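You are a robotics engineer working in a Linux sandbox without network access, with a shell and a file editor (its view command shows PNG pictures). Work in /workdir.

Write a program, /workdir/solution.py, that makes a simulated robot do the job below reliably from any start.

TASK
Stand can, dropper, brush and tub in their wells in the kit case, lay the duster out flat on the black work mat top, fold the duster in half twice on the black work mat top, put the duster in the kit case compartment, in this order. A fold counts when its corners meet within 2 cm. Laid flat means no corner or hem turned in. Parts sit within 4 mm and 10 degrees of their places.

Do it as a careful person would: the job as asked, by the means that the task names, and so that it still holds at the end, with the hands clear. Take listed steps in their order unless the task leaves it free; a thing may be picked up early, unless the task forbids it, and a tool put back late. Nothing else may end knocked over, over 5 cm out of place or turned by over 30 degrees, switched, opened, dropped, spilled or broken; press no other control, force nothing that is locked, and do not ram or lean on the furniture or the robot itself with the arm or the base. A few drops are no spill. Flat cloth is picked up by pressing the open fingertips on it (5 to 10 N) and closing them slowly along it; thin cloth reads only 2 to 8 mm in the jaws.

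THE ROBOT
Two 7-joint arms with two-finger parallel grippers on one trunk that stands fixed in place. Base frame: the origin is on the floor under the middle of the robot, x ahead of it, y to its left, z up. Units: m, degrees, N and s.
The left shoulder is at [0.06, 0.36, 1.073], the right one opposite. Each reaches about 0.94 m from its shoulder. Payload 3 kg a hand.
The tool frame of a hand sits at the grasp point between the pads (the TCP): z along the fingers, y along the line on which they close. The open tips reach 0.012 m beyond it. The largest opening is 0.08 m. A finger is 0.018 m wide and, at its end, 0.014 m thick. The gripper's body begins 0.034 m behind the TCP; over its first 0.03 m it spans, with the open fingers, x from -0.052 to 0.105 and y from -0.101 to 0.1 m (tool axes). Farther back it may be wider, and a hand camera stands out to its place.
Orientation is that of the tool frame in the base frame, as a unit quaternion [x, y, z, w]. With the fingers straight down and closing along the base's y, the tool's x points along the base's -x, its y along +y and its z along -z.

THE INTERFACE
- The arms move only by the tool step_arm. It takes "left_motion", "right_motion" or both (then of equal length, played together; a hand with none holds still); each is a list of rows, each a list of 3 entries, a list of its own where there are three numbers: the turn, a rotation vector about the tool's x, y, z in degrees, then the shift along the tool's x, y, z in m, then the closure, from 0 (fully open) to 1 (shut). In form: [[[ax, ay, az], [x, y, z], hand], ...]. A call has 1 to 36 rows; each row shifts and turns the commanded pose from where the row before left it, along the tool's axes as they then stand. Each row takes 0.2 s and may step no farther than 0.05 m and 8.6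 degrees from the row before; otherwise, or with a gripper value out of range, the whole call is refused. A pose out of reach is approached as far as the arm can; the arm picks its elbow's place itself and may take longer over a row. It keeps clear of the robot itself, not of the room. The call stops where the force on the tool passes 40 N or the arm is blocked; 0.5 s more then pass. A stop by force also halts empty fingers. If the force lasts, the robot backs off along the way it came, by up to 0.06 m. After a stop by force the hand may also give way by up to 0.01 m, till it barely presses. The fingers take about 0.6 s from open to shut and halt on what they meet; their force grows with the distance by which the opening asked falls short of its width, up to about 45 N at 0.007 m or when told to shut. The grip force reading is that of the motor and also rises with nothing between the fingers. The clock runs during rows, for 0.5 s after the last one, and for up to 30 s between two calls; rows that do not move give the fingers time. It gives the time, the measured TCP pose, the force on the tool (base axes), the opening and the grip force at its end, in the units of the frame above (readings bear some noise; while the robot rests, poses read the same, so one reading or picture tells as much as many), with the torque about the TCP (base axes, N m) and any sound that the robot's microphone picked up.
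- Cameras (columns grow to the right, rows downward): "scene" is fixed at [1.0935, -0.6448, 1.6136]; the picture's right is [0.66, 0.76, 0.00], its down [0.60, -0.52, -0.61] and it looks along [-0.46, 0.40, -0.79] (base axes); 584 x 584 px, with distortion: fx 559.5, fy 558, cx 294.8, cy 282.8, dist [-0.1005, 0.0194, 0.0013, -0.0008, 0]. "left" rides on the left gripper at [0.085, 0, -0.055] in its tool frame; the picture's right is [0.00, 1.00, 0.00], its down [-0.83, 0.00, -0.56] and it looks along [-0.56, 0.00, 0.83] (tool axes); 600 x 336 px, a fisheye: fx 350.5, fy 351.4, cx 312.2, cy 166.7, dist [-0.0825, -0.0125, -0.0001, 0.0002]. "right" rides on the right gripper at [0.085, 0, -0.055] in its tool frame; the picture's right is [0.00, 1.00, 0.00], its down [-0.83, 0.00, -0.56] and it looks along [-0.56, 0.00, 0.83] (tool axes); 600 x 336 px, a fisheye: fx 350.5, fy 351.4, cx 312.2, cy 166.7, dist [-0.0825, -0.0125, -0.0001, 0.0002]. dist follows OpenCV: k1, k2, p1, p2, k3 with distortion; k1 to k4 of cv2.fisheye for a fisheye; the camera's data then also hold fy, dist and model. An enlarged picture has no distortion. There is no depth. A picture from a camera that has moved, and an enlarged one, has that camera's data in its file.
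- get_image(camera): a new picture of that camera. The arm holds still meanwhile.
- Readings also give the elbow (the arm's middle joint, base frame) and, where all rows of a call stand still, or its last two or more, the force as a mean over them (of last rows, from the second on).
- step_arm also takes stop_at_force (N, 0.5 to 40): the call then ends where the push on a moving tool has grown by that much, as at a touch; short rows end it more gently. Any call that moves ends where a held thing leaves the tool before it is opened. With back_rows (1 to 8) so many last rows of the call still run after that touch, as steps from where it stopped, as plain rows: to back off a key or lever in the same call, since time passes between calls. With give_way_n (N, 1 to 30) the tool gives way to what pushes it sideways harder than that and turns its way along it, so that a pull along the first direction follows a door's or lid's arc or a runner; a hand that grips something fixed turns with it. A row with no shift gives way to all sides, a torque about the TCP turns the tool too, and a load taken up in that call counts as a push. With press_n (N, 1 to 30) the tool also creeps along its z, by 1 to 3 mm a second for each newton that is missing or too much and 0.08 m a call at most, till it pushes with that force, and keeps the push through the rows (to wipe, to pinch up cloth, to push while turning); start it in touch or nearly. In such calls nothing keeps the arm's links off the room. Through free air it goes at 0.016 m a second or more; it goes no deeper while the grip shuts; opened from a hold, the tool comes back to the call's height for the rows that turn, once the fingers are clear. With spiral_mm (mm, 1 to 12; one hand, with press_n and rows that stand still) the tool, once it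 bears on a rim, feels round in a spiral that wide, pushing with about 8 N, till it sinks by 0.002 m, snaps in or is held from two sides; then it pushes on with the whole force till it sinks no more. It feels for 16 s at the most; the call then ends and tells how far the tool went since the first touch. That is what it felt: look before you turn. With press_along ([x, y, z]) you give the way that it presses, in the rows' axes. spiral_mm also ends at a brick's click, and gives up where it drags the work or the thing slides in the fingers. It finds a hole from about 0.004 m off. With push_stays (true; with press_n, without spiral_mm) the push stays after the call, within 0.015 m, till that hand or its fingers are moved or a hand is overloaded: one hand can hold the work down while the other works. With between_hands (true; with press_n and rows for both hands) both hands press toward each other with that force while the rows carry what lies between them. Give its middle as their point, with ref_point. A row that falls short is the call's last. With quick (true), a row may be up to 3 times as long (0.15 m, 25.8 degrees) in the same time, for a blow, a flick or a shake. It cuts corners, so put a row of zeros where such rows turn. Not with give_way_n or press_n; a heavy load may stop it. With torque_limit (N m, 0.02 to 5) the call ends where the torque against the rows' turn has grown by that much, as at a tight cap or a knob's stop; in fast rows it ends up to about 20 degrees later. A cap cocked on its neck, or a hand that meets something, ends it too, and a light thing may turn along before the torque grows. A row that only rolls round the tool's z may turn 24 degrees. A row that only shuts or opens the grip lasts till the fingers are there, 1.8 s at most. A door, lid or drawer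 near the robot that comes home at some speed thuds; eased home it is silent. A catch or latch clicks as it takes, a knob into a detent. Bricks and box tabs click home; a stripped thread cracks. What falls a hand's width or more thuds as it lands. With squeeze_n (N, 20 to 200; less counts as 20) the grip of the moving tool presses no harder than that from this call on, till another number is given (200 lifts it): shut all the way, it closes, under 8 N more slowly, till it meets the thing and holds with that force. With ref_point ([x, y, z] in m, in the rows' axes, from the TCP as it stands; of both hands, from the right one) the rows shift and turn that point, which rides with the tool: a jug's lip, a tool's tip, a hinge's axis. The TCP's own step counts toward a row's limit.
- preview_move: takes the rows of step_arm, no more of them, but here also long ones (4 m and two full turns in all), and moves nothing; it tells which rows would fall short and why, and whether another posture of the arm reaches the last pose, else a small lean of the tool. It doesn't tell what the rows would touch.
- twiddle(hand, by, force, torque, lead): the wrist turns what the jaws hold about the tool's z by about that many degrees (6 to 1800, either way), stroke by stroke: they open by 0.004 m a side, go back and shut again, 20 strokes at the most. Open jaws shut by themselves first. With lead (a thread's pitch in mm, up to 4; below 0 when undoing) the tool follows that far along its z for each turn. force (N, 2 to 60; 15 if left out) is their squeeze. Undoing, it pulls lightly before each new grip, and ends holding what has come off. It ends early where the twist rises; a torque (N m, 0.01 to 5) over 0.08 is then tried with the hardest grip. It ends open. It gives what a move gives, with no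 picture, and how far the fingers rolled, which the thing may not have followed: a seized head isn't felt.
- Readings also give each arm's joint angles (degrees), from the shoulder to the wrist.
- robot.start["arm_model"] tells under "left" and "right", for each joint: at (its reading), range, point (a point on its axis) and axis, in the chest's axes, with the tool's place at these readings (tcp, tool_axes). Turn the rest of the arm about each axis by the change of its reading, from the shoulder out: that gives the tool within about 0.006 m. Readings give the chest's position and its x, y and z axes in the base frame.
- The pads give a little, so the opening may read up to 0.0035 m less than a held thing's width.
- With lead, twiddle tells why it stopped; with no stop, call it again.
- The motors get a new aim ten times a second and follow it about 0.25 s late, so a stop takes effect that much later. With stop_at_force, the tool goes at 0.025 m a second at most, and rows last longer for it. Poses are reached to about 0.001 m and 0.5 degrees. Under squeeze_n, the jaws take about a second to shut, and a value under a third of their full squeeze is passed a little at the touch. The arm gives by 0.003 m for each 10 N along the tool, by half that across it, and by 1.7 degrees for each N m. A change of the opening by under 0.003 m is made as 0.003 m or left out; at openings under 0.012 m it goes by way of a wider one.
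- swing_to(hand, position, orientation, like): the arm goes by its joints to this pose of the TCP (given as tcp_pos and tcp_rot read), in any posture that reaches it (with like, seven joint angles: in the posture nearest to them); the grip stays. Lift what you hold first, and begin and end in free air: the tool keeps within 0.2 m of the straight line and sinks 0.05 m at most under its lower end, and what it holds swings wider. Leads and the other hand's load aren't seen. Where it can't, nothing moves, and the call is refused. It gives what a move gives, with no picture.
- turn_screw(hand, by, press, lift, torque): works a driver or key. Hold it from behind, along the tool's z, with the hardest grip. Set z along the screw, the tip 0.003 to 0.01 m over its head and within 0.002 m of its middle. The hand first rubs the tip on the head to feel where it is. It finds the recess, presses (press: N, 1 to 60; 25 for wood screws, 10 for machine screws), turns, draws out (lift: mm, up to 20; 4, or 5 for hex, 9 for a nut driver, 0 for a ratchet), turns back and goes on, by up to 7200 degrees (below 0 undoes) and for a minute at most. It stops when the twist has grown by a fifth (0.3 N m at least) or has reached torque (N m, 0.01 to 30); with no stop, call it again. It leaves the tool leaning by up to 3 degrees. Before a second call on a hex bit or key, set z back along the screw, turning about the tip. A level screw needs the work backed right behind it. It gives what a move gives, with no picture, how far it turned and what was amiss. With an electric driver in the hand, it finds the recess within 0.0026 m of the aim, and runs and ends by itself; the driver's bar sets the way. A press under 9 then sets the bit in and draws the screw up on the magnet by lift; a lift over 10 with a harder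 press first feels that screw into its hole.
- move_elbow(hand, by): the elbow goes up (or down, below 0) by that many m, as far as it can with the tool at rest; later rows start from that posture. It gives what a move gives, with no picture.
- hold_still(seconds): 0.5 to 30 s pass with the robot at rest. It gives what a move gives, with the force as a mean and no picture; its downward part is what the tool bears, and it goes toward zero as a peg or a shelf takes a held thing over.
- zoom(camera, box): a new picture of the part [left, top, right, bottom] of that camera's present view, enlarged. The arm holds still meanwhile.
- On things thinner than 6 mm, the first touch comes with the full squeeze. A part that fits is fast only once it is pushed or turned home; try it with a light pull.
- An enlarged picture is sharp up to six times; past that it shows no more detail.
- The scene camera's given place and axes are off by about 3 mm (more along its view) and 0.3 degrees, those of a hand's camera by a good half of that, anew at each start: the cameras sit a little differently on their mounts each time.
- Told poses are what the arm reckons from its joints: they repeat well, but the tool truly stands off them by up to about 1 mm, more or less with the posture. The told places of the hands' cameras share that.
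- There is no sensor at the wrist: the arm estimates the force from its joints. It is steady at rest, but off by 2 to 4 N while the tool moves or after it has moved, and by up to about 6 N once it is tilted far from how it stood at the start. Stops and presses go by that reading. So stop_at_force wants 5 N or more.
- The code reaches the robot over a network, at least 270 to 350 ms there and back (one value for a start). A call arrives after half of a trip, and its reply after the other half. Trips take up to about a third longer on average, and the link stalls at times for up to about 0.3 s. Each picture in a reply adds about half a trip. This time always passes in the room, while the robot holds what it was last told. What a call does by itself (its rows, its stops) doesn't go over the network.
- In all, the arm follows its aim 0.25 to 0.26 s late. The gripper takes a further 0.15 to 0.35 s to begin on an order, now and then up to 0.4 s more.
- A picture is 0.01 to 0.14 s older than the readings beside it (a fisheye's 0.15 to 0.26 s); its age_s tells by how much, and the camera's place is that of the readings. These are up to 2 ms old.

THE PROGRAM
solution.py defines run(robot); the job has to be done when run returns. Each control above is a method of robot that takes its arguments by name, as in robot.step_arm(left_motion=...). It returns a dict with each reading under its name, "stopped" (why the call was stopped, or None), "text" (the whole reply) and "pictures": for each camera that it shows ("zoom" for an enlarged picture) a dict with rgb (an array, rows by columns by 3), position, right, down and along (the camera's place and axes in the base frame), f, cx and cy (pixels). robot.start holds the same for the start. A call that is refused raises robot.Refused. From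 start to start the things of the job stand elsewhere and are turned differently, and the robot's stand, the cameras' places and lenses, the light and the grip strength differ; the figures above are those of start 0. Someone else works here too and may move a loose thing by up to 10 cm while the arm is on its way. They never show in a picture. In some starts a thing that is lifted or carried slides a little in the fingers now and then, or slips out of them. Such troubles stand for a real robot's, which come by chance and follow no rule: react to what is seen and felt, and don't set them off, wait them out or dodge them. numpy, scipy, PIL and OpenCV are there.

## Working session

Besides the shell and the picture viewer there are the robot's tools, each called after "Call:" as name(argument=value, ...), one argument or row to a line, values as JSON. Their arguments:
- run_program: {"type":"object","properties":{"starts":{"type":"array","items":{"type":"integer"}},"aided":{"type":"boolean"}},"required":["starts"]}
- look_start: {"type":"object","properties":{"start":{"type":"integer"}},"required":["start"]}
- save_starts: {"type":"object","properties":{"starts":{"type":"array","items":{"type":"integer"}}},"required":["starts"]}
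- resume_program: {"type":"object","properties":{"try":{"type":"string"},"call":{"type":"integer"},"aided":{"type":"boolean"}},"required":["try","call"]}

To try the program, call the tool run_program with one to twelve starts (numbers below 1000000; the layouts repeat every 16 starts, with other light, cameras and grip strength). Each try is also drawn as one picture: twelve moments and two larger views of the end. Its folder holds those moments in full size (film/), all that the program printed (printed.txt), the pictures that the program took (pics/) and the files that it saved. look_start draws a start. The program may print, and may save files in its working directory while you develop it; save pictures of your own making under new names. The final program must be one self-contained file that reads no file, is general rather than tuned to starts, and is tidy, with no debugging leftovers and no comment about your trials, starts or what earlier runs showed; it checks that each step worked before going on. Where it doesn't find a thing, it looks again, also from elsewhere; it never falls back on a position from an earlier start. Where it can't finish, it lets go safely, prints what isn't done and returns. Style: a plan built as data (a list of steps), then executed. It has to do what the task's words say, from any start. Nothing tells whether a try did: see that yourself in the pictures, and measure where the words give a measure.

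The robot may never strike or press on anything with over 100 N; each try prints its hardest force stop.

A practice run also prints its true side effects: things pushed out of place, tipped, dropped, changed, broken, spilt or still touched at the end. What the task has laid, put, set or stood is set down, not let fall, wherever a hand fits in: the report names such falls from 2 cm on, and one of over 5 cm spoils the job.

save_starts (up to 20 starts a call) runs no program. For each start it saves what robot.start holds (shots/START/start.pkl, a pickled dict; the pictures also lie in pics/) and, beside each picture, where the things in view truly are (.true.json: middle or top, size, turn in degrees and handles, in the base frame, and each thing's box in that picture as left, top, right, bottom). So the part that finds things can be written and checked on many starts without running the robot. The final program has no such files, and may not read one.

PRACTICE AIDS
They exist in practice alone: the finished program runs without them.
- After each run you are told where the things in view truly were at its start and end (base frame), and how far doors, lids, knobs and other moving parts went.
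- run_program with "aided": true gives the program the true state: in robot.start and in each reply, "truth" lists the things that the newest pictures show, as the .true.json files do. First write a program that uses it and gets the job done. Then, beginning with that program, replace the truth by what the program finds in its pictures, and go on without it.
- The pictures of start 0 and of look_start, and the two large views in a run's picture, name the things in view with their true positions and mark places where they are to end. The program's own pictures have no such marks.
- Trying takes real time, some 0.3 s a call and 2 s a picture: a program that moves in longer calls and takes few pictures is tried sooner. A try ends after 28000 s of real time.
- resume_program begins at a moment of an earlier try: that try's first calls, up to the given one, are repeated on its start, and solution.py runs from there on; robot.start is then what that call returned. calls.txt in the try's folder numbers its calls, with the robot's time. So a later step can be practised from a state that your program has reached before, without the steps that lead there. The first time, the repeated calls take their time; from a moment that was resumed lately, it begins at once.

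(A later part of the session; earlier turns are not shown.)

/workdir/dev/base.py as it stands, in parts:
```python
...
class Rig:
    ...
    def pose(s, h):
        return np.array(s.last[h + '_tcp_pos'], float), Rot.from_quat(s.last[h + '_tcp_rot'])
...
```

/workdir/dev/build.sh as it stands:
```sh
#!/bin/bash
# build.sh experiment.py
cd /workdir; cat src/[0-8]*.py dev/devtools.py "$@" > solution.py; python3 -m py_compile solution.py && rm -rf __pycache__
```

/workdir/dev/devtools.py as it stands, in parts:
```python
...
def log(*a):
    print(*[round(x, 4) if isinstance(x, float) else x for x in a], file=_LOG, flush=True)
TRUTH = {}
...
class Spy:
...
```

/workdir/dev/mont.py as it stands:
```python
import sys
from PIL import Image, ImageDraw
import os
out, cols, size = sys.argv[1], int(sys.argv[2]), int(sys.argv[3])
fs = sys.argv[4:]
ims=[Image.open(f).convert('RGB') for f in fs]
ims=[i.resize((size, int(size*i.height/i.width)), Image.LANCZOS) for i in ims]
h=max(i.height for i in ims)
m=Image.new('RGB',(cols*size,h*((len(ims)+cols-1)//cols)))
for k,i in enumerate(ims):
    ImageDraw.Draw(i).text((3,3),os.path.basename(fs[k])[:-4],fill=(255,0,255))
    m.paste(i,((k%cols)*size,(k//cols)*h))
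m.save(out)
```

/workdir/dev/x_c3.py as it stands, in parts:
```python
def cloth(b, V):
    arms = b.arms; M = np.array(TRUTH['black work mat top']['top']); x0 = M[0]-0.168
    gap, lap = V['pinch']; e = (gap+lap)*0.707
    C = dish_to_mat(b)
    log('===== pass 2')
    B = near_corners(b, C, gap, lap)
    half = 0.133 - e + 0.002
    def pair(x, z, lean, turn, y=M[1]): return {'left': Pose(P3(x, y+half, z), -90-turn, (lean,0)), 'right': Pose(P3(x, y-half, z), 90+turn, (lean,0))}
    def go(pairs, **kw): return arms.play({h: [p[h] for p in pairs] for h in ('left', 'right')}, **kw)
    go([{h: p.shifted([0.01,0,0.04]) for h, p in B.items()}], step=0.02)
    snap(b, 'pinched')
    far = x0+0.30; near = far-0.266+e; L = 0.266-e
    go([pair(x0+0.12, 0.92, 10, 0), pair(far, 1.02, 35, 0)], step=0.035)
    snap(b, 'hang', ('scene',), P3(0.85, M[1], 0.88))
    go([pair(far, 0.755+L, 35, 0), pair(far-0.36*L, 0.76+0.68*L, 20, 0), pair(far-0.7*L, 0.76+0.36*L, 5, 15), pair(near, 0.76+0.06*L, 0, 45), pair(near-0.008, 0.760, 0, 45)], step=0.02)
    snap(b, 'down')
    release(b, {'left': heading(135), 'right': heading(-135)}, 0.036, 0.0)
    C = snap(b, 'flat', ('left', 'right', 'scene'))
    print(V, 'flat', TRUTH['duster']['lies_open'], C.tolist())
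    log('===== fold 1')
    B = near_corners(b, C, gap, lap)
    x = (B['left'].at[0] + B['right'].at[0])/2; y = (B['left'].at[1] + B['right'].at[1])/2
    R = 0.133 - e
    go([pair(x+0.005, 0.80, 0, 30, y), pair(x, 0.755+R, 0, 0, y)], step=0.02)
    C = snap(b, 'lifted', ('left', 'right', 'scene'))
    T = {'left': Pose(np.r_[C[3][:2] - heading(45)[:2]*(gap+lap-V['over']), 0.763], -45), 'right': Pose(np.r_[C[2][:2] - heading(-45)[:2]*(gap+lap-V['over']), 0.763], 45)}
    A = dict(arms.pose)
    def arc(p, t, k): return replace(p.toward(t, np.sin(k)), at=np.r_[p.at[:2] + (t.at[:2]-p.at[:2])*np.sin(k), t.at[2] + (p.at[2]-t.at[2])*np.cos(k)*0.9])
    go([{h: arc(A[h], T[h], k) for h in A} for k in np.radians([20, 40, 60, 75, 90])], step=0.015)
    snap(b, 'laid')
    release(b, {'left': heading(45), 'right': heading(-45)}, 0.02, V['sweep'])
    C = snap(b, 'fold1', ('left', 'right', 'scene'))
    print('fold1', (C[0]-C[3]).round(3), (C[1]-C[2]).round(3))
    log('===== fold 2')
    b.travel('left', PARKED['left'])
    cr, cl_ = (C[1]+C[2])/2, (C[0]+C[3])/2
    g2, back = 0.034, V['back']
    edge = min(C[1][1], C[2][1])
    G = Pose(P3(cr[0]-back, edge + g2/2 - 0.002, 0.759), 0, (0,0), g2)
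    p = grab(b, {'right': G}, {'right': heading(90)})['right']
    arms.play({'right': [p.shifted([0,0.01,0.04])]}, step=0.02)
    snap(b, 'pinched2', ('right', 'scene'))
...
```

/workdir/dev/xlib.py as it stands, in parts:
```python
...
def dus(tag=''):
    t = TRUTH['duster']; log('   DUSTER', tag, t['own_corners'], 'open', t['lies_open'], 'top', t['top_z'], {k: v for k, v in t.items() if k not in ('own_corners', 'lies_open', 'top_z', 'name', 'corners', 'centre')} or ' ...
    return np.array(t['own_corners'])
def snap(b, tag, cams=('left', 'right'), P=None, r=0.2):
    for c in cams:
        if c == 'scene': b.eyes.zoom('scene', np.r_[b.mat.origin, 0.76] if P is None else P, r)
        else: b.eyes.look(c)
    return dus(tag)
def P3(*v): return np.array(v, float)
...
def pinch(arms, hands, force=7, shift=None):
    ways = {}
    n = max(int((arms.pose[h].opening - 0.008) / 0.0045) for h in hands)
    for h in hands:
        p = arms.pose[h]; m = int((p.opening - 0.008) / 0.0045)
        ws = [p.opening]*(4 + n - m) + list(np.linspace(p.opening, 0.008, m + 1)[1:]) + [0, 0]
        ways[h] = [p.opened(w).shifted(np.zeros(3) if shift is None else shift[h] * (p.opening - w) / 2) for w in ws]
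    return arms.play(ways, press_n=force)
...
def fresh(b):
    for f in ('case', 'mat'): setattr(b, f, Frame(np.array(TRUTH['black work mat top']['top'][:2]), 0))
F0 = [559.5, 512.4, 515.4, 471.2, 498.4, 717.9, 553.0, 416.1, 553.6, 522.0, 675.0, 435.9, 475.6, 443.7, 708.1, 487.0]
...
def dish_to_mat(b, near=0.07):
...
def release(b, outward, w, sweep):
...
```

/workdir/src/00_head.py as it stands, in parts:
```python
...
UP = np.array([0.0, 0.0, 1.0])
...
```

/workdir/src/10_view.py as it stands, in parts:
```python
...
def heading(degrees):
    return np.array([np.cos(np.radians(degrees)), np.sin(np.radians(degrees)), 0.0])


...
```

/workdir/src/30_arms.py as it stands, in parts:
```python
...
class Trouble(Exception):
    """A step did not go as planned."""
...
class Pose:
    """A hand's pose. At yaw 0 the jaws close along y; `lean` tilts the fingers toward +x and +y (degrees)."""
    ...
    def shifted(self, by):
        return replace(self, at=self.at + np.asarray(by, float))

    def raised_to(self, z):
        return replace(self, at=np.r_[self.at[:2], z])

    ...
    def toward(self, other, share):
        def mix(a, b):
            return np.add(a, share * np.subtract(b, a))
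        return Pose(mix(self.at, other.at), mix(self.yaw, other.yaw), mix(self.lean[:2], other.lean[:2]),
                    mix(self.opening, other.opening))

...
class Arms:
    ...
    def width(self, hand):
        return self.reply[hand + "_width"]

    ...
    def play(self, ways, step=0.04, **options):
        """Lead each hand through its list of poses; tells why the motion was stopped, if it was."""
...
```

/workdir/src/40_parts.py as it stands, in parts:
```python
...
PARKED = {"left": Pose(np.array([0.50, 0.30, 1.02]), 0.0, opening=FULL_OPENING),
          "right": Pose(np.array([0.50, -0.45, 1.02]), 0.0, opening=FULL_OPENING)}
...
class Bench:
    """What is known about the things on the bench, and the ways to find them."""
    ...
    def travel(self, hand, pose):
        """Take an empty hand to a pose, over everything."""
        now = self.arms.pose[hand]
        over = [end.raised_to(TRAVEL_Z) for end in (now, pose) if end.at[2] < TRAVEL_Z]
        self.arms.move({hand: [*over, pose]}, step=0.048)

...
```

```bash
cd /workdir; cat >> dev/xlib.py <<'E'
FS = {4: 498.4, 8: 553.6, 20: 517.8, 24: 476.8, 36: 520.2, 40: 489.1, 52: 513.9, 56: 558.2}
def which(robot): return min(FS, key=lambda s: abs(FS[s] - robot.start['pictures']['scene']['f']))
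def grab2(b, make, tries=3):
    """make(C, k) -> ({hand: pose}, {hand: inward}); retries the hands that come up empty"""
    arms = b.arms; todo = None
    for k in range(tries):
        G, inward = make(np.array(TRUTH['duster']['own_corners']), k)
        todo = list(G) if todo is None else todo
        arms.play({h: [G[h].raised_to(max(0.80, arms.pose[h].at[2])), G[h].raised_to(0.80), G[h].raised_to(G[h].at[2] + 0.012), G[h]] for h in todo})
        pinch(arms, todo, 7, inward)
        todo = [h for h in todo if arms.width(h) < 0.0008]
        if not todo: return {h: arms.pose[h] for h in G}
        print('empty', todo, k)
        arms.play({h: [arms.pose[h].raised_to(0.80)] for h in todo}); snap(b, 'empty', todo)
    raise Trouble('pinch')
E
cat > dev/x_c4.py <<'E'
def cloth(b, V):
    arms = b.arms; M = np.array(TRUTH['black work mat top']['top']); x0 = M[0]-0.168
    gap, lap = V['pinch']; e = (gap+lap)*0.707
    def corners(C, k):
        inward = {'left': heading(-45), 'right': heading(45)}
        g, l = gap + 0.005*k, lap + 0.004*k
        return {h: Pose(np.r_[c[:2], 0.7575] + inward[h]*(l+g/2), y, (0,0), g) for h, c, y in (('left', C[0], -135), ('right', C[1], 135))}, inward
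    def go(pairs, **kw): return arms.play({h: [p[h] for p in pairs] for h in pairs[0]}, **kw)
    C = dish_to_mat(b)
    log('===== pass 2')
    B = grab2(b, corners)
    half = 0.133 - e + 0.002
    def pair(x, z, lean, turn, y=M[1]): return {'left': Pose(P3(x, y+half, z), -90-turn, (lean,0)), 'right': Pose(P3(x, y-half, z), 90+turn, (lean,0))}
    go([{h: p.shifted([0.01,0,0.04]) for h, p in B.items()}], step=0.02)
    far = x0+0.30; near = far-0.266+e; L = 0.266-e
    go([pair(x0+0.12, 0.92, 10, 0), pair(far, 1.02, 35, 0)], step=0.035)
    snap(b, 'hang', ('scene',), P3(0.85, M[1], 0.88))
    go([pair(far, 0.755+L, 35, 0), pair(far-0.36*L, 0.76+0.68*L, 20, 0), pair(far-0.7*L, 0.76+0.36*L, 5, 15), pair(near, 0.76+0.06*L, 0, 45), pair(near-0.008, V['zrel'], 0, 45)], step=0.02)
    release(b, {'left': heading(135), 'right': heading(-135)}, gap+0.006, 0.0)
    C = snap(b, 'flat', ('scene',))
    print(V, 'flat', TRUTH['duster']['lies_open'], C.tolist())
    log('===== fold 1')
    if V['f1'] == 'mid':
        def mids(C, k):
            g = V['g1'] + 0.006*k
            return {'left': Pose(np.r_[(C[0][:2]+C[3][:2])/2 + [0,-V['in1']], 0.7575], -90, (0,0), g), 'right': Pose(np.r_[(C[1][:2]+C[2][:2])/2 + [0,V['in1']], 0.7575], 90, (0,0), g)}, None
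        B = grab2(b, mids)
        xm = (B['left'].at[0]+B['right'].at[0])/2; L = 0.133 - V['g1']/2
        def at(dx, z, lean=0): return {h: Pose(P3(xm+dx, p.at[1], z), p.yaw, (lean,0)) for h, p in B.items()}
        go([at(0, 0.80), at(0.02, 0.755+L+0.025, 15)], step=0.02)
        snap(b, 'hang1', ('scene',), P3(xm, M[1], 0.82), 0.17)
        go([at(0.01, 0.755+L, 15), at(-0.35*L, 0.76+0.68*L, 15), at(-0.7*L, 0.76+0.36*L, 15), at(-L-0.005, 0.77, 15), at(-L-0.012, 0.761, 15)], step=0.015)
        snap(b, 'laid1', ('right',))
        release(b, {'left': heading(180), 'right': heading(180)}, 0.03, 0)
    else:
        B = grab2(b, corners)
        x = (B['left'].at[0] + B['right'].at[0])/2; y = (B['left'].at[1] + B['right'].at[1])/2
        R = 0.133 - e
        go([pair(x+0.005, 0.80, 0, 30, y), pair(x, 0.755+R, 0, 0, y)], step=0.02)
        C = snap(b, 'lifted', ('scene',))
        T = {'left': Pose(np.r_[C[3][:2] - heading(45)[:2]*(gap+lap), 0.765], -45, (10,-10)), 'right': Pose(np.r_[C[2][:2] - heading(-45)[:2]*(gap+lap), 0.765], 45, (10,10))}
        A = dict(arms.pose)
        def arc(p, t, k): return replace(p.toward(t, np.sin(k)), at=np.r_[p.at[:2] + (t.at[:2]-p.at[:2])*np.sin(k), t.at[2] + (p.at[2]-t.at[2])*np.cos(k)*0.9])
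        go([{h: arc(A[h], T[h], k) for h in A} for k in np.radians([20, 40, 60, 75, 90])], step=0.015)
        snap(b, 'laid1', ('right',))
        release(b, {'left': heading(45), 'right': heading(-45)}, 0.03, V['sweep'])
    C = snap(b, 'fold1', ('scene',))
    print('fold1', (C[0]-C[3]).round(3), (C[1]-C[2]).round(3), TRUTH['duster']['lies_open'])
    log('===== fold 2')
    b.travel('left', PARKED['left'])
    side = -1 if V['f1'] == 'mid' else -1
    def middle(C, k):
        c = C.mean(0); g = V['g2'] + 0.008*k
        return {'right': Pose(P3(c[0] + side*V['back'], c[1], 0.759), 0, (0,0), g)}, None
    p = grab2(b, middle)['right']; L = 0.133 - V['g2']/2
    def at(dy, z, lean=0): return {'right': Pose(P3(p.at[0], p.at[1]+dy, z), 0, (0,lean))}
    go([at(0, 0.80), at(0.02, 0.755+L+0.025, 15)], step=0.02)
    snap(b, 'hang2', ('scene',), p.at + 0.07*UP, 0.14)
    go([at(0.01, 0.755+L, 15), at(-0.35*L, 0.76+0.68*L, 15), at(-0.7*L, 0.76+0.36*L, 15), at(-L-0.005, 0.772, 15), at(-L-0.012, 0.764, 15)], step=0.015)
    snap(b, 'laid2', ('right',))
    release(b, {'right': heading(-90)}, 0.03, 0)
    C = snap(b, 'fold2', ('right', 'scene'))
    print('fold2', (C - C.mean(0)).round(3).tolist(), TRUTH['duster']['lies_open'])
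VAR = {4: dict(pinch=(0.03,0.008), zrel=0.757, f1='mid', g1=0.034, in1=0.012, g2=0.04, back=0.066),
       8: dict(pinch=(0.03,0.010), zrel=0.760, f1='mid', g1=0.044, in1=0.03, g2=0.05, back=0.09),
       20: dict(pinch=(0.03,0.008), zrel=0.757, f1='corner', sweep=0.0, g2=0.04, back=0.066),
       24: dict(pinch=(0.034,0.008), zrel=0.760, f1='corner', sweep=0.035, g2=0.05, back=0.045)}
def run(robot):
    b = Bench(Spy(robot)); V = VAR[which(robot)]
    try:
        fresh(b); cloth(b, V)
    except Exception as e:
        log(traceback.format_exc()); print('FAIL', repr(e))
E
bash dev/build.sh dev/xlib.py dev/x_c4.py; python3 dev/mock.py 4; python3 dev/mock.py 20
```

```text
{'pinch': (0.03, 0.008), 'zrel': 0.757, 'f1': 'mid', 'g1': 0.034, 'in1': 0.012, 'g2': 0.04, 'back': 0.066} flat 0.54 [[0.592, 0.24, 0.746], [0.564, 0.058, 0.745], [0.774, 0.051, 0.745], [0.784, 0.231, 0.745]]
fold1 [-0.192  0.009  0.001] [-0.21   0.007  0.   ] 0.54
fold2 [[-0.087, 0.095, 0.001], [-0.115, -0.087, -0.0], [0.096, -0.094, -0.0], [0.106, 0.086, -0.0]] 0.54
{'pinch': (0.03, 0.008), 'zrel': 0.757, 'f1': 'corner', 'sweep': 0.0, 'g2': 0.04, 'back': 0.066} flat 0.54 [[0.592, 0.24, 0.746], [0.564, 0.058, 0.745], [0.774, 0.051, 0.745], [0.784, 0.231, 0.745]]
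fold1 [-0.192  0.009  0.001] [-0.21   0.007  0.   ] 0.54
fold2 [[-0.087, 0.095, 0.001], [-0.115, -0.087, -0.0], [0.096, -0.094, -0.0], [0.106, 0.086, -0.0]] 0.54
```

Call:
run_program(
  starts=[4,8,20,24],
  aided=true,
)

```text
start 4: the program ran to its end; ended at 105 s after 38 calls; force stops 0; side effects: none; picture: runs/014_start4/film.png
truly, at the start (base frame, m): spray can middle [0.896, -0.428, 0.794], turned 105.0 degrees; oil dropper middle [0.709, -0.367, 0.777], turned 77.0 degrees; dusting brush middle [0.78, -0.343, 0.785], turned 126.0 degrees; swab tub middle [0.847, -0.353, 0.779], turned 93.0 degrees; duster middle [0.672, 0.145, 0.756], its own corners [[0.592, 0.24, 0.746], [0.564, 0.058, 0.745], [0.774, 0.051, 0.745], [0.784, 0.231, 0.745]], 54% lying open; black work mat top top [0.73, -0.145, 0.742], turned -90.0 degrees; kit case compartment top [0.675, -0.517, 0.744], turned -90.0 degrees; kit case middle [0.71, -0.517, 0.757], turned -90.0 degrees; rag dish middle [0.674, 0.145, 0.751], turned -92.0 degrees; new battery middle [0.62, 0.288, 0.771], turned -82.0 degrees; thick lens middle [0.718, 0.36, 0.85], turned -90.0 degrees; reflector cup middle [0.718, 0.36, 0.833], turned -90.0 degrees; lantern head middle [0.718, 0.36, 0.825], turned -90.0 degrees; light puck middle [0.718, 0.36, 0.826], turned -90.0 degrees
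truly, at the end (base frame, m): spray can middle [0.896, -0.428, 0.794], turned 105.0 degrees; oil dropper middle [0.709, -0.367, 0.777], turned 77.0 degrees; dusting brush middle [0.78, -0.343, 0.785], turned 126.0 degrees; swab tub middle [0.847, -0.353, 0.779], turned 93.0 degrees; duster middle [0.633, -0.218, 0.749], its own corners [[0.722, -0.15, 0.743], [0.646, -0.179, 0.743], [0.682, -0.16, 0.743], [0.658, -0.139, 0.748]], 29% lying open; black work mat top top [0.73, -0.145, 0.742], turned -90.0 degrees; kit case compartment top [0.675, -0.517, 0.744], turned -90.0 degrees; new battery middle [0.62, 0.288, 0.771], turned -82.0 degrees; kit case middle [0.71, -0.517, 0.757], turned -90.0 degrees; thick lens middle [0.718, 0.36, 0.85], turned -90.0 degrees; reflector cup middle [0.718, 0.36, 0.833], turned -90.0 degrees; lantern head middle [0.718, 0.36, 0.825], turned -90.0 degrees; light puck middle [0.718, 0.36, 0.826], turned -90.0 degrees; lantern body middle [0.718, 0.36, 0.769], turned -90.0 degrees; rag dish middle [0.674, 0.145, 0.751], turned -92.0 degrees
{'pinch': (0.03, 0.008), 'zrel': 0.757, 'f1': 'mid', 'g1': 0.034, 'in1': 0.012, 'g2': 0.04, 'back': 0.066} flat 0.9 [[0.608, -0.009, 0.743], [0.58, -0.264, 0.743], [0.838, -0.268, 0.748], [0.82, -0.002, 0.743]]
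fold1 [ 0.052 -0.015  0.   ] [-0.001 -0.004 -0.009] 0.52
fold2 [[0.045, 0.007, -0.001], [-0.031, -0.022, -0.001], [0.005, -0.003, -0.001], [-0.019, 0.018, 0.004]] 0.29

start 8: the program ran to its end; ended at 95 s after 38 calls; force stops 0; side effects: none; picture: runs/014_start8/film.png
truly, at the start (base frame, m): spray can middle [0.843, -0.365, 0.794], turned -91.0 degrees; oil dropper middle [0.934, -0.328, 0.777], turned 92.0 degrees; dusting brush middle [0.694, -0.348, 0.785], turned 26.0 degrees; swab tub middle [0.785, -0.347, 0.779], turned -89.0 degrees; duster middle [0.676, 0.14, 0.756], its own corners [[0.595, 0.234, 0.746], [0.568, 0.053, 0.745], [0.778, 0.045, 0.745], [0.787, 0.226, 0.745]], 54% lying open; black work mat top top [0.73, -0.145, 0.742], turned -90.0 degrees; kit case compartment top [0.675, -0.517, 0.744], turned -90.0 degrees; rag dish middle [0.678, 0.139, 0.751], turned -92.0 degrees; new battery middle [0.62, 0.288, 0.771], turned -82.0 degrees; thick lens middle [0.718, 0.36, 0.85], turned -90.0 degrees; lantern head middle [0.718, 0.36, 0.825], turned -90.0 degrees; lantern body middle [0.718, 0.36, 0.769], turned -90.0 degrees
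truly, at the end (base frame, m): spray can middle [0.843, -0.365, 0.794], turned -91.0 degrees; oil dropper middle [0.934, -0.328, 0.777], turned 92.0 degrees; dusting brush middle [0.694, -0.348, 0.785], turned 26.0 degrees; swab tub middle [0.785, -0.347, 0.779], turned -89.0 degrees; duster middle [0.588, -0.175, 0.751], its own corners [[0.58, -0.084, 0.743], [0.619, -0.164, 0.743], [0.604, -0.165, 0.743], [0.593, -0.097, 0.751]], 26% lying open; black work mat top top [0.73, -0.145, 0.742], turned -90.0 degrees; kit case compartment top [0.675, -0.517, 0.744], turned -90.0 degrees; new battery middle [0.62, 0.288, 0.771], turned -82.0 degrees; thick lens middle [0.718, 0.36, 0.85], turned -90.0 degrees; reflector cup middle [0.718, 0.36, 0.833], turned -90.0 degrees; lantern head middle [0.718, 0.36, 0.825], turned -90.0 degrees; kit case middle [0.71, -0.517, 0.757], turned -90.0 degrees; lantern body middle [0.718, 0.36, 0.769], turned -90.0 degrees; rag dish middle [0.678, 0.139, 0.751], turned -92.0 degrees
{'pinch': (0.03, 0.01), 'zrel': 0.76, 'f1': 'mid', 'g1': 0.044, 'in1': 0.03, 'g2': 0.05, 'back': 0.09} flat 0.97 [[0.566, -0.018, 0.744], [0.588, -0.271, 0.743], [0.848, -0.244, 0.747], [0.8, 0.019, 0.743]]
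fold1 [ 0.004  0.007 -0.003] [0.018 0.016 0.009] 0.51
fold2 [[-0.019, 0.044, -0.002], [0.02, -0.037, -0.002], [0.005, -0.038, -0.002], [-0.006, 0.03, 0.006]] 0.26

start 20: the program ran to its end; ended at 87 s after 38 calls; force stops 0; side effects: none; picture: runs/014_start20/film.png
truly, at the start (base frame, m): spray can middle [0.896, -0.428, 0.794], turned 105.0 degrees; oil dropper middle [0.709, -0.367, 0.777], turned 77.0 degrees; dusting brush middle [0.78, -0.343, 0.785], turned 126.0 degrees; swab tub middle [0.847, -0.353, 0.779], turned 93.0 degrees; duster middle [0.672, 0.145, 0.756], its own corners [[0.592, 0.24, 0.746], [0.564, 0.058, 0.745], [0.774, 0.051, 0.745], [0.784, 0.231, 0.745]], 54% lying open; black work mat top top [0.73, -0.145, 0.742], turned -90.0 degrees; kit case compartment top [0.675, -0.517, 0.744], turned -90.0 degrees; rag dish middle [0.674, 0.145, 0.751], turned -92.0 degrees; new battery middle [0.62, 0.288, 0.771], turned -82.0 degrees; sponge middle [0.2, -0.67, 0.776]
truly, at the end (base frame, m): spray can middle [0.896, -0.428, 0.794], turned 105.0 degrees; oil dropper middle [0.714, -0.368, 0.751], turned 7.0 degrees; dusting brush middle [0.78, -0.343, 0.785], turned 126.0 degrees; swab tub middle [0.847, -0.353, 0.779], turned 93.0 degrees; duster middle [0.73, -0.207, 0.753], its own corners [[0.632, -0.261, 0.756], [0.769, -0.214, 0.751], [0.847, -0.186, 0.746], [0.679, -0.102, 0.743]], 38% lying open; black work mat top top [0.73, -0.145, 0.742], turned -90.0 degrees; kit case compartment top [0.675, -0.517, 0.744], turned -90.0 degrees; kit case middle [0.71, -0.517, 0.757], turned -90.0 degrees; new battery middle [0.62, 0.288, 0.771], turned -82.0 degrees; thick lens middle [0.718, 0.36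, 0.85], turned -90.0 degrees; reflector cup middle [0.718, 0.36, 0.833], turned -90.0 degrees; lantern head middle [0.718, 0.36, 0.825], turned -90.0 degrees; lantern body middle [0.718, 0.36, 0.769], turned -90.0 degrees; rag dish middle [0.674, 0.145, 0.751], turned -93.0 degrees
{'pinch': (0.03, 0.008), 'zrel': 0.757, 'f1': 'corner', 'sweep': 0.0, 'g2': 0.04, 'back': 0.066} flat 0.95 [[0.555, -0.019, 0.743], [0.573, -0.275, 0.743], [0.84, -0.239, 0.747], [0.786, 0.023, 0.743]]
fold1 [-0.142 -0.105  0.   ] [-0.113  0.018  0.003] 0.58
fold2 [[-0.1, -0.07, 0.007], [0.037, -0.023, 0.002], [0.115, 0.005, -0.003], [-0.053, 0.089, -0.006]] 0.38

start 24: the program ran to its end; ended at 94 s after 38 calls; force stops 0; side effects: none; picture: runs/014_start24/film.png
truly, at the start (base frame, m): spray can middle [0.843, -0.365, 0.794], turned -91.0 degrees; oil dropper middle [0.934, -0.328, 0.777], turned 92.0 degrees; dusting brush middle [0.694, -0.348, 0.785], turned 26.0 degrees; swab tub middle [0.785, -0.347, 0.779], turned -89.0 degrees; duster middle [0.676, 0.14, 0.756], its own corners [[0.595, 0.234, 0.746], [0.568, 0.053, 0.745], [0.778, 0.045, 0.745], [0.787, 0.226, 0.745]], 54% lying open; black work mat top top [0.73, -0.145, 0.742], turned -90.0 degrees; kit case compartment top [0.675, -0.517, 0.744], turned -90.0 degrees; rag dish middle [0.678, 0.139, 0.751], turned -92.0 degrees; thick lens middle [0.718, 0.36, 0.85], turned -90.0 degrees; reflector cup middle [0.718, 0.36, 0.833], turned -90.0 degrees; new battery middle [0.62, 0.288, 0.771], turned -82.0 degrees; lantern head middle [0.718, 0.36, 0.825], turned -90.0 degrees; kit case middle [0.71, -0.517, 0.757], turned -90.0 degrees; lantern body middle [0.718, 0.36, 0.769], turned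 -90.0 degrees; scrap tray middle [0.862, 0.26, 0.755], turned -90.0 degrees
truly, at the end (base frame, m): spray can middle [0.881, -0.425, 0.759], turned -148.0 degrees; oil dropper middle [0.934, -0.328, 0.777], turned 92.0 degrees; dusting brush middle [0.732, -0.354, 0.754], turned -133.0 degrees; swab tub middle [0.786, -0.347, 0.779], turned -89.0 degrees; duster middle [0.74, -0.206, 0.752], its own corners [[0.822, -0.147, 0.744], [0.764, -0.18, 0.743], [0.792, -0.14, 0.743], [0.77, -0.137, 0.745]], 26% lying open; black work mat top top [0.73, -0.145, 0.742], turned -90.0 degrees; kit case middle [0.71, -0.517, 0.757], turned -90.0 degrees; new battery middle [0.62, 0.288, 0.771], turned -82.0 degrees; thick lens middle [0.718, 0.36, 0.85], turned -90.0 degrees; reflector cup middle [0.718, 0.36, 0.833], turned -90.0 degrees; lantern head middle [0.718, 0.36, 0.825], turned -90.0 degrees; lantern body middle [0.718, 0.36, 0.769], turned -90.0 degrees; rag dish middle [0.678, 0.139, 0.751], turned -92.0 degrees
{'pinch': (0.034, 0.008), 'zrel': 0.76, 'f1': 'corner', 'sweep': 0.035, 'g2': 0.05, 'back': 0.045} flat 0.95 [[0.602, -0.011, 0.747], [0.588, -0.267, 0.743], [0.851, -0.262, 0.746], [0.826, 0.005, 0.743]]
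fold1 [-0.019 -0.017  0.031] [-0.01   0.021  0.025] 0.48
fold2 [[0.035, 0.004, 0.0], [-0.023, -0.029, -0.001], [0.005, 0.011, -0.001], [-0.017, 0.014, 0.001]] 0.26
```

```bash
cd /workdir; for s in 4 8 20 24; do ls runs/014_start$s/pics/*.png | grep -v 000_ | xargs -n1 basename | tr '\n' ' '; echo; done; python3 dev/mont.py /tmp/m.png 5 380 $(ls runs/014_start4/pics/*.png | grep -v 000_ | tail -n +2) $(ls runs/014_start8/pics/*.png | grep -v 000_| tail -n +2); grep -v zoom runs/014_start8/log.txt | cut -c1-230 | tail -42
```

```text
002_left.png 016_right.png 023_zoom.png 027_zoom.png 033_zoom.png 036_right.png 038_zoom.png 046_zoom.png 049_right.png 051_right.png 052_zoom.png 
002_left.png 016_right.png 023_zoom.png 027_zoom.png 033_zoom.png 035_right.png 038_zoom.png 045_zoom.png 048_right.png 050_right.png 051_zoom.png 
002_left.png 016_right.png 023_zoom.png 027_zoom.png 032_zoom.png 035_right.png 037_zoom.png 044_zoom.png 047_right.png 049_right.png 050_zoom.png 
002_left.png 016_right.png 023_zoom.png 027_zoom.png 033_zoom.png 035_right.png 038_zoom.png 045_zoom.png 047_right.png 050_right.png 051_zoom.png 
#3 t=5.9 real=9 l5,r5   | l [0.6028, 0.2161, 0.7847] F[-1.0, 0.2, 0.9] w0.0257 g0.0 | r [0.6028, 0.0679, 0.7827] F[0.2, -0.3, 1.2] w0.035 g0.1
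#4 t=7.6 real=15 l3,r3,stop_at_force=6   | l [0.603, 0.2166, 0.7643] F[0.2, 0.4, 0.6] w0.0257 g0.1 | r [0.6031, 0.0695, 0.7615] F[0.5, -0.5, 1.8] w0.035 g0.1
#5 t=12.8 real=35 l12,r12,press_n=7   | l [0.604, 0.2171, 0.7597] F[-0.3, -0.9, 6.6] w0.003 g43.8 | r [0.604, 0.0715, 0.7594] F[0.4, -1.0, 7.9] w0.002 g44.0
#6 t=14.6 real=45 l4,r4   | l [0.6134, 0.2175, 0.8167] F[0.7, 1.4, -0.6] w0.003 g44.5 | r [0.614, 0.0709, 0.8162] F[0.5, -1.1, 1.0] w0.002 g43.8
#7 t=19.4 real=62 l16,r16   | l [0.8527, -0.0285, 1.0299] F[-0.1, -1.9, 0.1] w0.003 g44.2 | r [0.8513, -0.2609, 1.0308] F[0.0, 0.4, -0.2] w0.002 g44.2
#8 t=24.0 real=77 l15,r15   | l [0.627, -0.0285, 0.7893] F[-1.1, 0.0, 1.1] w0.003 g44.6 | r [0.6273, -0.2599, 0.7889] F[1.5, 0.6, 0.9] w0.002 g43.8
#9 t=26.1 real=82 l5,r5   | l [0.6318, -0.0298, 0.7635] F[-0.2, -0.4, 2.5] w0.003 g44.1 | r [0.6311, -0.2616, 0.762] F[0.0, 0.7, 1.3] w0.002 g44.1
#10 t=27.7 real=86 l4,r4   | l [0.6226, -0.0287, 0.7628] F[0.4, -0.1, 0.4] w0.03 g0.2 | r [0.6219, -0.2616, 0.7623] F[0.7, -1.5, 0.0] w0.03 g0.1
#11 t=29.1 real=89 l3,r3   | l [0.6225, -0.0284, 0.8484] F[-0.8, -1.0, 0.3] w0.03 g0.0 | r [0.6209, -0.2613, 0.8492] F[1.2, 0.0, 1.4] w0.03 g0.0
#12 get_image camera=right
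   DUSTER released [[0.599, -0.012, 0.743], [0.577, -0.279, 0.743], [0.831, -0.269, 0.747], [0.804, -0.002, 0.743]] open 0.9 top 0.769 
===== pass 2
#13 t=32.6 real=93 l11,r11   | l [0.6164, -0.0304, 0.7586] F[-0.8, 0.0, 0.9] w0.03 g0.0 | r [0.595, -0.2616, 0.7579] F[0.1, -1.5, 0.5] w0.03 g0.2
#14 t=35.4 real=101 l10,r10,press_n=7   | l [0.6279, -0.0407, 0.7565] F[-1.7, 2.5, 9.0] w0.002 g43.4 | r [0.6058, -0.2514, 0.7558] F[0.4, -2.9, 5.6] w0.002 g43.0
#15 t=36.9 real=105 l3,r3   | l [0.6371, -0.0408, 0.7924] F[-0.5, -0.6, 0.4] w0.002 g43.4 | r [0.6153, -0.2515, 0.7926] F[0.2, -0.5, 0.1] w0.002 g43.9
#16 t=40.5 real=117 l13,r13   | l [0.8618, -0.0373, 1.0218] F[-0.9, 0.0, 1.3] w0.002 g43.8 | r [0.8632, -0.2531, 1.0194] F[-1.1, 1.0, 0.8] w0.002 g44.1
   DUSTER hang [[0.863, -0.035, 0.987], [0.865, -0.247, 0.989], [0.875, -0.256, 0.797], [0.857, -0.002, 0.82]] open 0.15 top 1.019 
#18 t=46.1 real=133 l21,r21   | l [0.6163, -0.0391, 0.7589] F[-1.0, 1.8, 0.0] w0.002 g44.0 | r [0.6161, -0.2511, 0.7601] F[0.0, -1.1, 0.5] w0.002 g43.9
#19 t=49.4 real=139 l12,r12   | l [0.6028, -0.0267, 0.8582] F[0.2, 1.0, -0.7] w0.0355 g0.1 | r [0.6036, -0.2642, 0.8597] F[0.9, -1.2, -0.5] w0.036 g0.0
   DUSTER flat [[0.566, -0.018, 0.744], [0.588, -0.271, 0.743], [0.848, -0.244, 0.747], [0.8, 0.019, 0.743]] open 0.97 top 0.757 
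===== fold 1
#21 t=52.7 real=144 l10,r10   | l [0.6834, -0.0295, 0.7581] F[0.0, 1.2, 0.9] w0.0425 g0.0 | r [0.718, -0.227, 0.758] F[1.1, 0.6, 1.4] w0.044 g0.0
#22 t=57.3 real=157 l14,r14,press_n=7   | l [0.6836, -0.0302, 0.7564] F[0.0, -0.3, 5.0] w0.0027 g30.9 | r [0.7189, -0.2264, 0.7558] F[-0.1, -0.7, 6.6] w0.002 g32.1
#23 t=59.7 real=164 l8,r8   | l [0.7216, -0.0297, 0.8869] F[-1.6, 1.1, 0.0] w0.0025 g30.6 | r [0.7205, -0.2275, 0.8873] F[0.8, -1.2, -0.1] w0.002 g32.4
   DUSTER hang1 [[0.692, 0.009, 0.77], [0.724, -0.244, 0.744], [0.736, -0.259, 0.769], [0.771, -0.002, 0.787]] open 0.16 top 0.892 
#25 t=64.1 real=178 l15,r15   | l [0.5781, -0.0286, 0.7609] F[-0.9, -0.2, 1.2] w0.0027 g30.8 | r [0.5784, -0.2253, 0.7612] F[0.5, -0.7, 0.1] w0.002 g33.0
#26 get_image camera=right
   DUSTER laid1 [[0.683, 0.016, 0.743], [0.705, -0.239, 0.767], [0.687, -0.256, 0.758], [0.683, 0.009, 0.745]] open 0.49 top 0.767 
#27 t=68.0 real=187 l12,r12   | l [0.563, -0.0288, 0.8613] F[-0.5, 1.4, 1.2] w0.0297 g0.0 | r [0.5628, -0.2254, 0.8608] F[0.7, -0.2, 0.3] w0.03 g0.1
   DUSTER fold1 [[0.684, 0.015, 0.743], [0.704, -0.241, 0.766], [0.686, -0.257, 0.757], [0.68, 0.008, 0.746]] open 0.51 top 0.766 
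===== fold 2
#29 t=72.3 real=192 l15   | l [0.4999, 0.3009, 1.0197] F[-0.6, 0.3, 1.1] w0.0798 g0.1
#30 t=77.5 real=197 r17   | r [0.5982, -0.1185, 0.7585] F[-0.2, 0.0, 0.1] w0.05 g0.0
#31 t=83.5 real=218 r15,press_n=7   | r [0.6, -0.1188, 0.7564] F[2.0, -0.3, 6.6] w0.0027 g36.9
#32 t=86.0 real=227 r8   | r [0.5994, -0.0982, 0.8841] F[1.6, -1.0, 1.0] w0.0025 g36.6
   DUSTER hang2 [[0.575, -0.048, 0.743], [0.622, -0.157, 0.743], [0.599, -0.157, 0.743], [0.581, -0.056, 0.746]] open 0.16 top 0.887 
#34 t=90.3 real=244 r15   | r [0.6001, -0.2387, 0.7638] F[0.5, -0.8, 0.8] w0.0025 g36.9
#35 get_image camera=right
   DUSTER laid2 [[0.58, -0.085, 0.743], [0.619, -0.165, 0.743], [0.604, -0.165, 0.743], [0.593, -0.097, 0.75]] open 0.24 top 0.774 
#36 t=94.1 real=254 r12   | r [0.5998, -0.254, 0.863] F[0.8, -0.8, -0.6] w0.0295 g0.0
#37 get_image camera=right
   DUSTER fold2 [[0.58, -0.084, 0.743], [0.619, -0.164, 0.743], [0.604, -0.165, 0.743], [0.593, -0.097, 0.751]] open 0.26 top 0.772 
```

View /tmp/m.png

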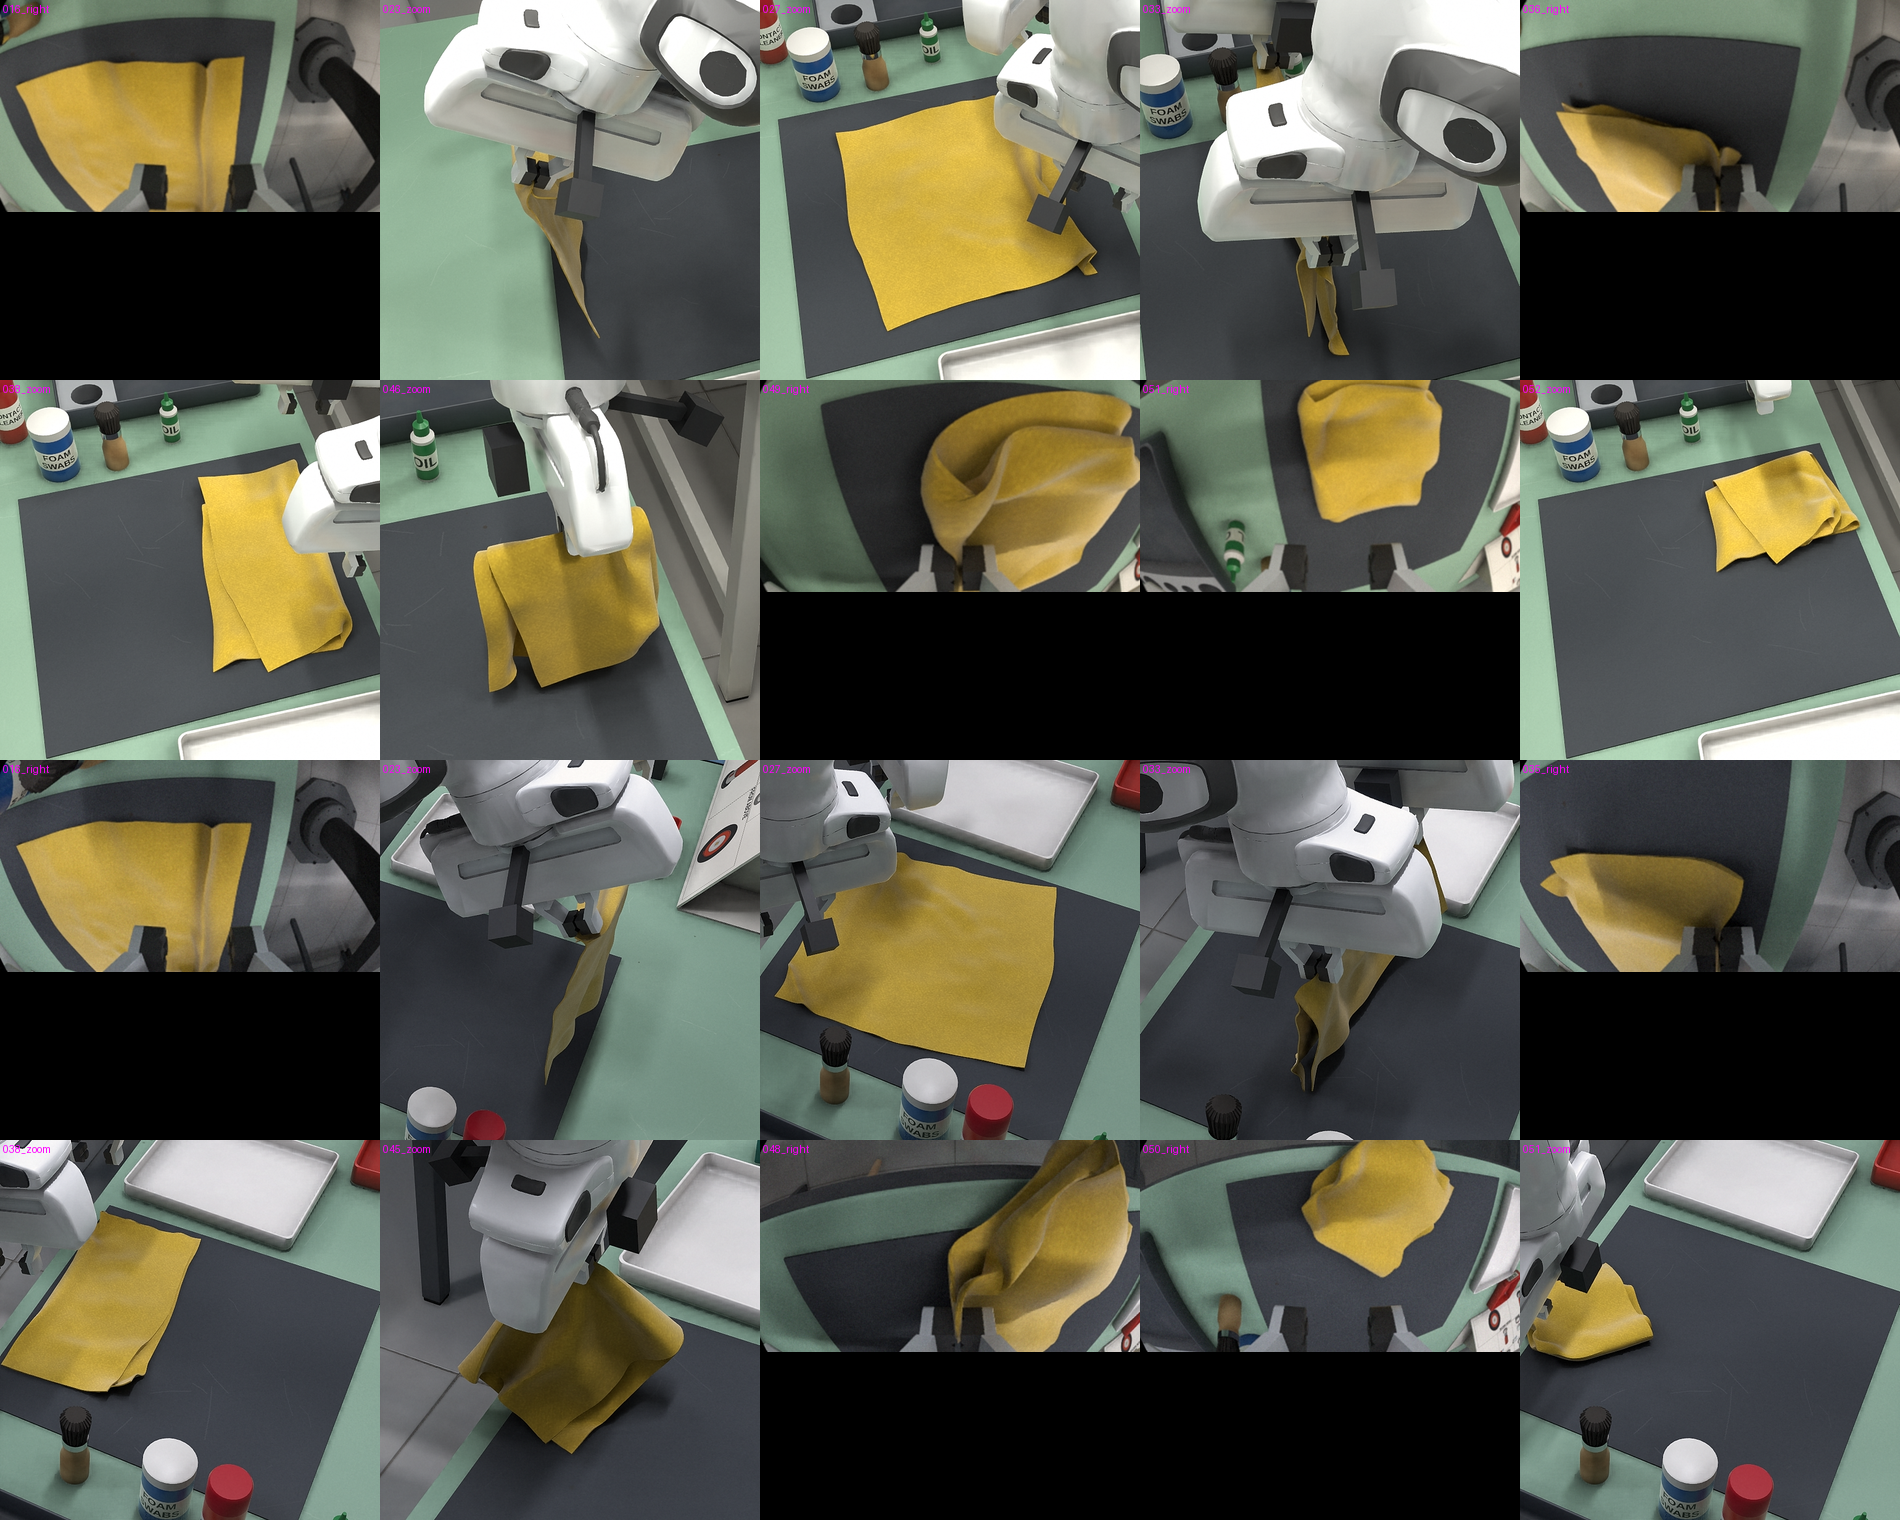

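```bash
cd /workdir; python3 dev/mont.py /tmp/m.png 4 420 runs/014_start20/pics/{027_zoom,032_zoom,035_right,037_zoom}.png runs/014_start24/pics/{027_zoom,033_zoom,035_right,038_zoom}.png; for s in 20 24; do grep -v zoom runs/014_start$s/log.txt | cut -c1-200 | sed -n '/pass 2/,/fold 2/p'; done
```

```text
===== pass 2
#13 t=30.9 real=88 l11,r11   | l [0.6217, -0.0331, 0.7587] F[-0.2, 1.2, 2.9] w0.0304 g0.3 | r [0.604, -0.2625, 0.7577] F[1.9, -0.8, -0.5] w0.0301 g0.0
#14 t=33.8 real=95 l10,r10,press_n=7   | l [0.6329, -0.0437, 0.7571] F[-1.6, 3.1, 7.4] w0.0027 g34.4 | r [0.615, -0.2526, 0.7563] F[0.3, -0.9, 7.0] w0.0022 g36.7
#15 t=35.2 real=98 l3,r3   | l [0.6428, -0.0432, 0.7941] F[-0.1, 1.5, -0.9] w0.0027 g33.8 | r [0.6246, -0.2518, 0.793] F[1.0, -0.6, -0.7] w0.0022 g36.6
#16 t=39.4 real=108 l13,r13   | l [0.8617, -0.0367, 1.0198] F[-0.1, -1.0, 1.1] w0.0027 g33.5 | r [0.8613, -0.254, 1.0211] F[2.8, 1.7, -0.6] w0.0022 g36.9
   DUSTER hang [[0.852, -0.049, 0.996], [0.863, -0.244, 0.992], [0.883, -0.26, 0.794], [0.867, 0.001, 0.815]] open 0.16 top 1.024 
#18 t=45.6 real=128 l21,r21   | l [0.6162, -0.0367, 0.7582] F[1.8, 2.8, 3.1] w0.0025 g33.2 | r [0.6159, -0.2515, 0.7567] F[0.8, -0.5, 3.1] w0.0022 g36.8
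#19 t=48.9 real=136 l12,r12   | l [0.6027, -0.0238, 0.857] F[0.0, 1.2, 0.4] w0.0356 g0.1 | r [0.6021, -0.2639, 0.8552] F[0.6, -1.2, 0.1] w0.0362 g0.0
   DUSTER flat [[0.555, -0.019, 0.743], [0.573, -0.275, 0.743], [0.84, -0.239, 0.747], [0.786, 0.023, 0.743]] open 0.95 top 0.763 
===== fold 1
#21 t=51.1 real=139 l5,r5   | l [0.5722, -0.0359, 0.7577] F[0.7, 1.2, 1.2] w0.0297 g0.1 | r [0.5895, -0.2587, 0.7581] F[0.2, -1.0, -0.9] w0.0302 g0.1
#22 t=53.9 real=146 l10,r10,press_n=7   | l [0.5823, -0.0467, 0.7559] F[-1.3, 3.3, 6.2] w0.0014 g1.9 | r [0.6008, -0.2489, 0.7563] F[-0.1, -2.0, 7.1] w0.0022 g36.4
#23 t=55.2 real=150 l8,r8 STOP row 3 (left hand): the held thing left the tool; the commanded pose is now the measured one  | l [0.5937, -0.04, 0.7891] F[0.9, 2.4, -1.0] w0.0009 g0.0 | r [0.5969, -0.2
   DUSTER lifted [[0.549, -0.028, 0.743], [0.591, -0.256, 0.768], [0.829, -0.255, 0.748], [0.788, 0.009, 0.743]] open 0.92 top 0.789 
#25 t=59.8 real=164 l17,r17   | l [0.7607, -0.0183, 0.7662] F[0.2, 0.7, 1.5] w0.0009 g0.1 | r [0.8017, -0.2278, 0.766] F[1.4, -1.2, -0.2] w0.0022 g35.9
#26 get_image camera=right
   DUSTER laid1 [[0.631, -0.106, 0.743], [0.802, -0.221, 0.745], [0.903, -0.237, 0.749], [0.777, -0.001, 0.743]] open 0.58 top 0.765 
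#27 t=63.7 real=174 l12,r12   | l [0.7715, -0.0072, 0.8652] F[0.6, 0.2, 0.4] w0.0299 g0.1 | r [0.8125, -0.2383, 0.8649] F[1.4, -0.3, 0.8] w0.0304 g0.0
   DUSTER fold1 [[0.637, -0.109, 0.743], [0.794, -0.221, 0.752], [0.907, -0.239, 0.749], [0.779, -0.004, 0.743]] open 0.58 top 0.766 
===== fold 2
===== pass 2
#13 t=36.5 real=107 l11,r11   | l [0.6125, -0.0341, 0.758] F[2.1, 0.7, 1.3] w0.0325 g0.1 | r [0.5966, -0.2629, 0.7573] F[0.6, 0.3, 0.5] w0.0325 g0.1
#14 t=40.1 real=118 l11,r11,press_n=7   | l [0.6256, -0.0456, 0.7568] F[0.9, 1.3, 8.6] w0.0019 g35.5 | r [0.6095, -0.2509, 0.7561] F[0.7, -0.4, 6.6] w0.0022 g39.3
#15 t=42.4 real=124 l3,r3   | l [0.6346, -0.0461, 0.7928] F[0.1, -1.5, 0.2] w0.0019 g34.6 | r [0.6183, -0.2503, 0.7924] F[1.1, 1.7, 1.6] w0.0021 g38.7
#16 t=46.2 real=135 l13,r13   | l [0.8615, -0.0401, 1.0196] F[0.9, -0.7, 1.9] w0.0016 g34.3 | r [0.8628, -0.2501, 1.0199] F[-0.8, 1.6, 3.2] w0.0021 g39.2
   DUSTER hang [[0.861, -0.037, 0.99], [0.866, -0.241, 0.991], [0.856, -0.262, 0.785], [0.906, -0.002, 0.814]] open 0.13 top 1.016 
#18 t=51.7 real=151 l21,r21   | l [0.6171, -0.0408, 0.761] F[0.9, -0.1, 2.2] w0.0016 g33.8 | r [0.617, -0.2486, 0.7608] F[0.7, -0.1, 1.2] w0.0019 g38.9
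#19 t=55.0 real=159 l12,r12   | l [0.6035, -0.0258, 0.86] F[-0.4, -0.1, 0.2] w0.0398 g0.2 | r [0.6022, -0.2633, 0.86] F[0.6, 0.4, 0.2] w0.04 g0.1
   DUSTER flat [[0.602, -0.011, 0.747], [0.588, -0.267, 0.743], [0.851, -0.262, 0.746], [0.826, 0.005, 0.743]] open 0.95 top 0.764 
===== fold 1
#21 t=57.3 real=163 l5,r5   | l [0.6195, -0.0293, 0.7581] F[0.7, 0.5, 1.2] w0.0338 g0.1 | r [0.6062, -0.2486, 0.7582] F[-1.0, 0.1, 1.8] w0.034 g0.1
#22 t=60.4 real=172 l11,r11,press_n=7   | l [0.632, -0.0409, 0.757] F[-1.1, 1.7, 8.9] w0.0085 g6.9 | r [0.6193, -0.2377, 0.7561] F[-0.5, -1.7, 6.5] w0.0025 g27.8
#23 t=63.0 real=182 l8,r8   | l [0.6255, -0.0346, 0.8552] F[0.0, -2.9, -1.0] w0.0032 g30.1 | r [0.6254, -0.2444, 0.8554] F[0.4, 0.8, 0.9] w0.0025 g28.0
   DUSTER lifted [[0.617, -0.043, 0.836], [0.618, -0.248, 0.833], [0.798, -0.269, 0.747], [0.774, -0.004, 0.743]] open 0.67 top 0.856 
#25 t=67.4 real=200 l15,r15   | l [0.7441, -0.0334, 0.7662] F[0.4, -0.8, 1.1] w0.0032 g29.9 | r [0.7682, -0.2393, 0.766] F[-0.6, 1.8, 0.6] w0.0025 g27.9
#26 get_image camera=right
   DUSTER laid1 [[0.747, -0.049, 0.752], [0.761, -0.232, 0.747], [0.794, -0.269, 0.746], [0.777, -0.002, 0.743]] open 0.45 top 0.769 
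#27 t=71.1 real=215 l12,r12   | l [0.779, 0.0023, 0.8637] F[1.5, -1.7, -1.2] w0.0301 g0.0 | r [0.803, -0.2748, 0.8652] F[-0.9, 0.5, -0.3] w0.0304 g0.0
   DUSTER fold1 [[0.76, -0.019, 0.774], [0.785, -0.249, 0.768], [0.795, -0.27, 0.743], [0.779, -0.002, 0.743]] open 0.48 top 0.774 
===== fold 2
```

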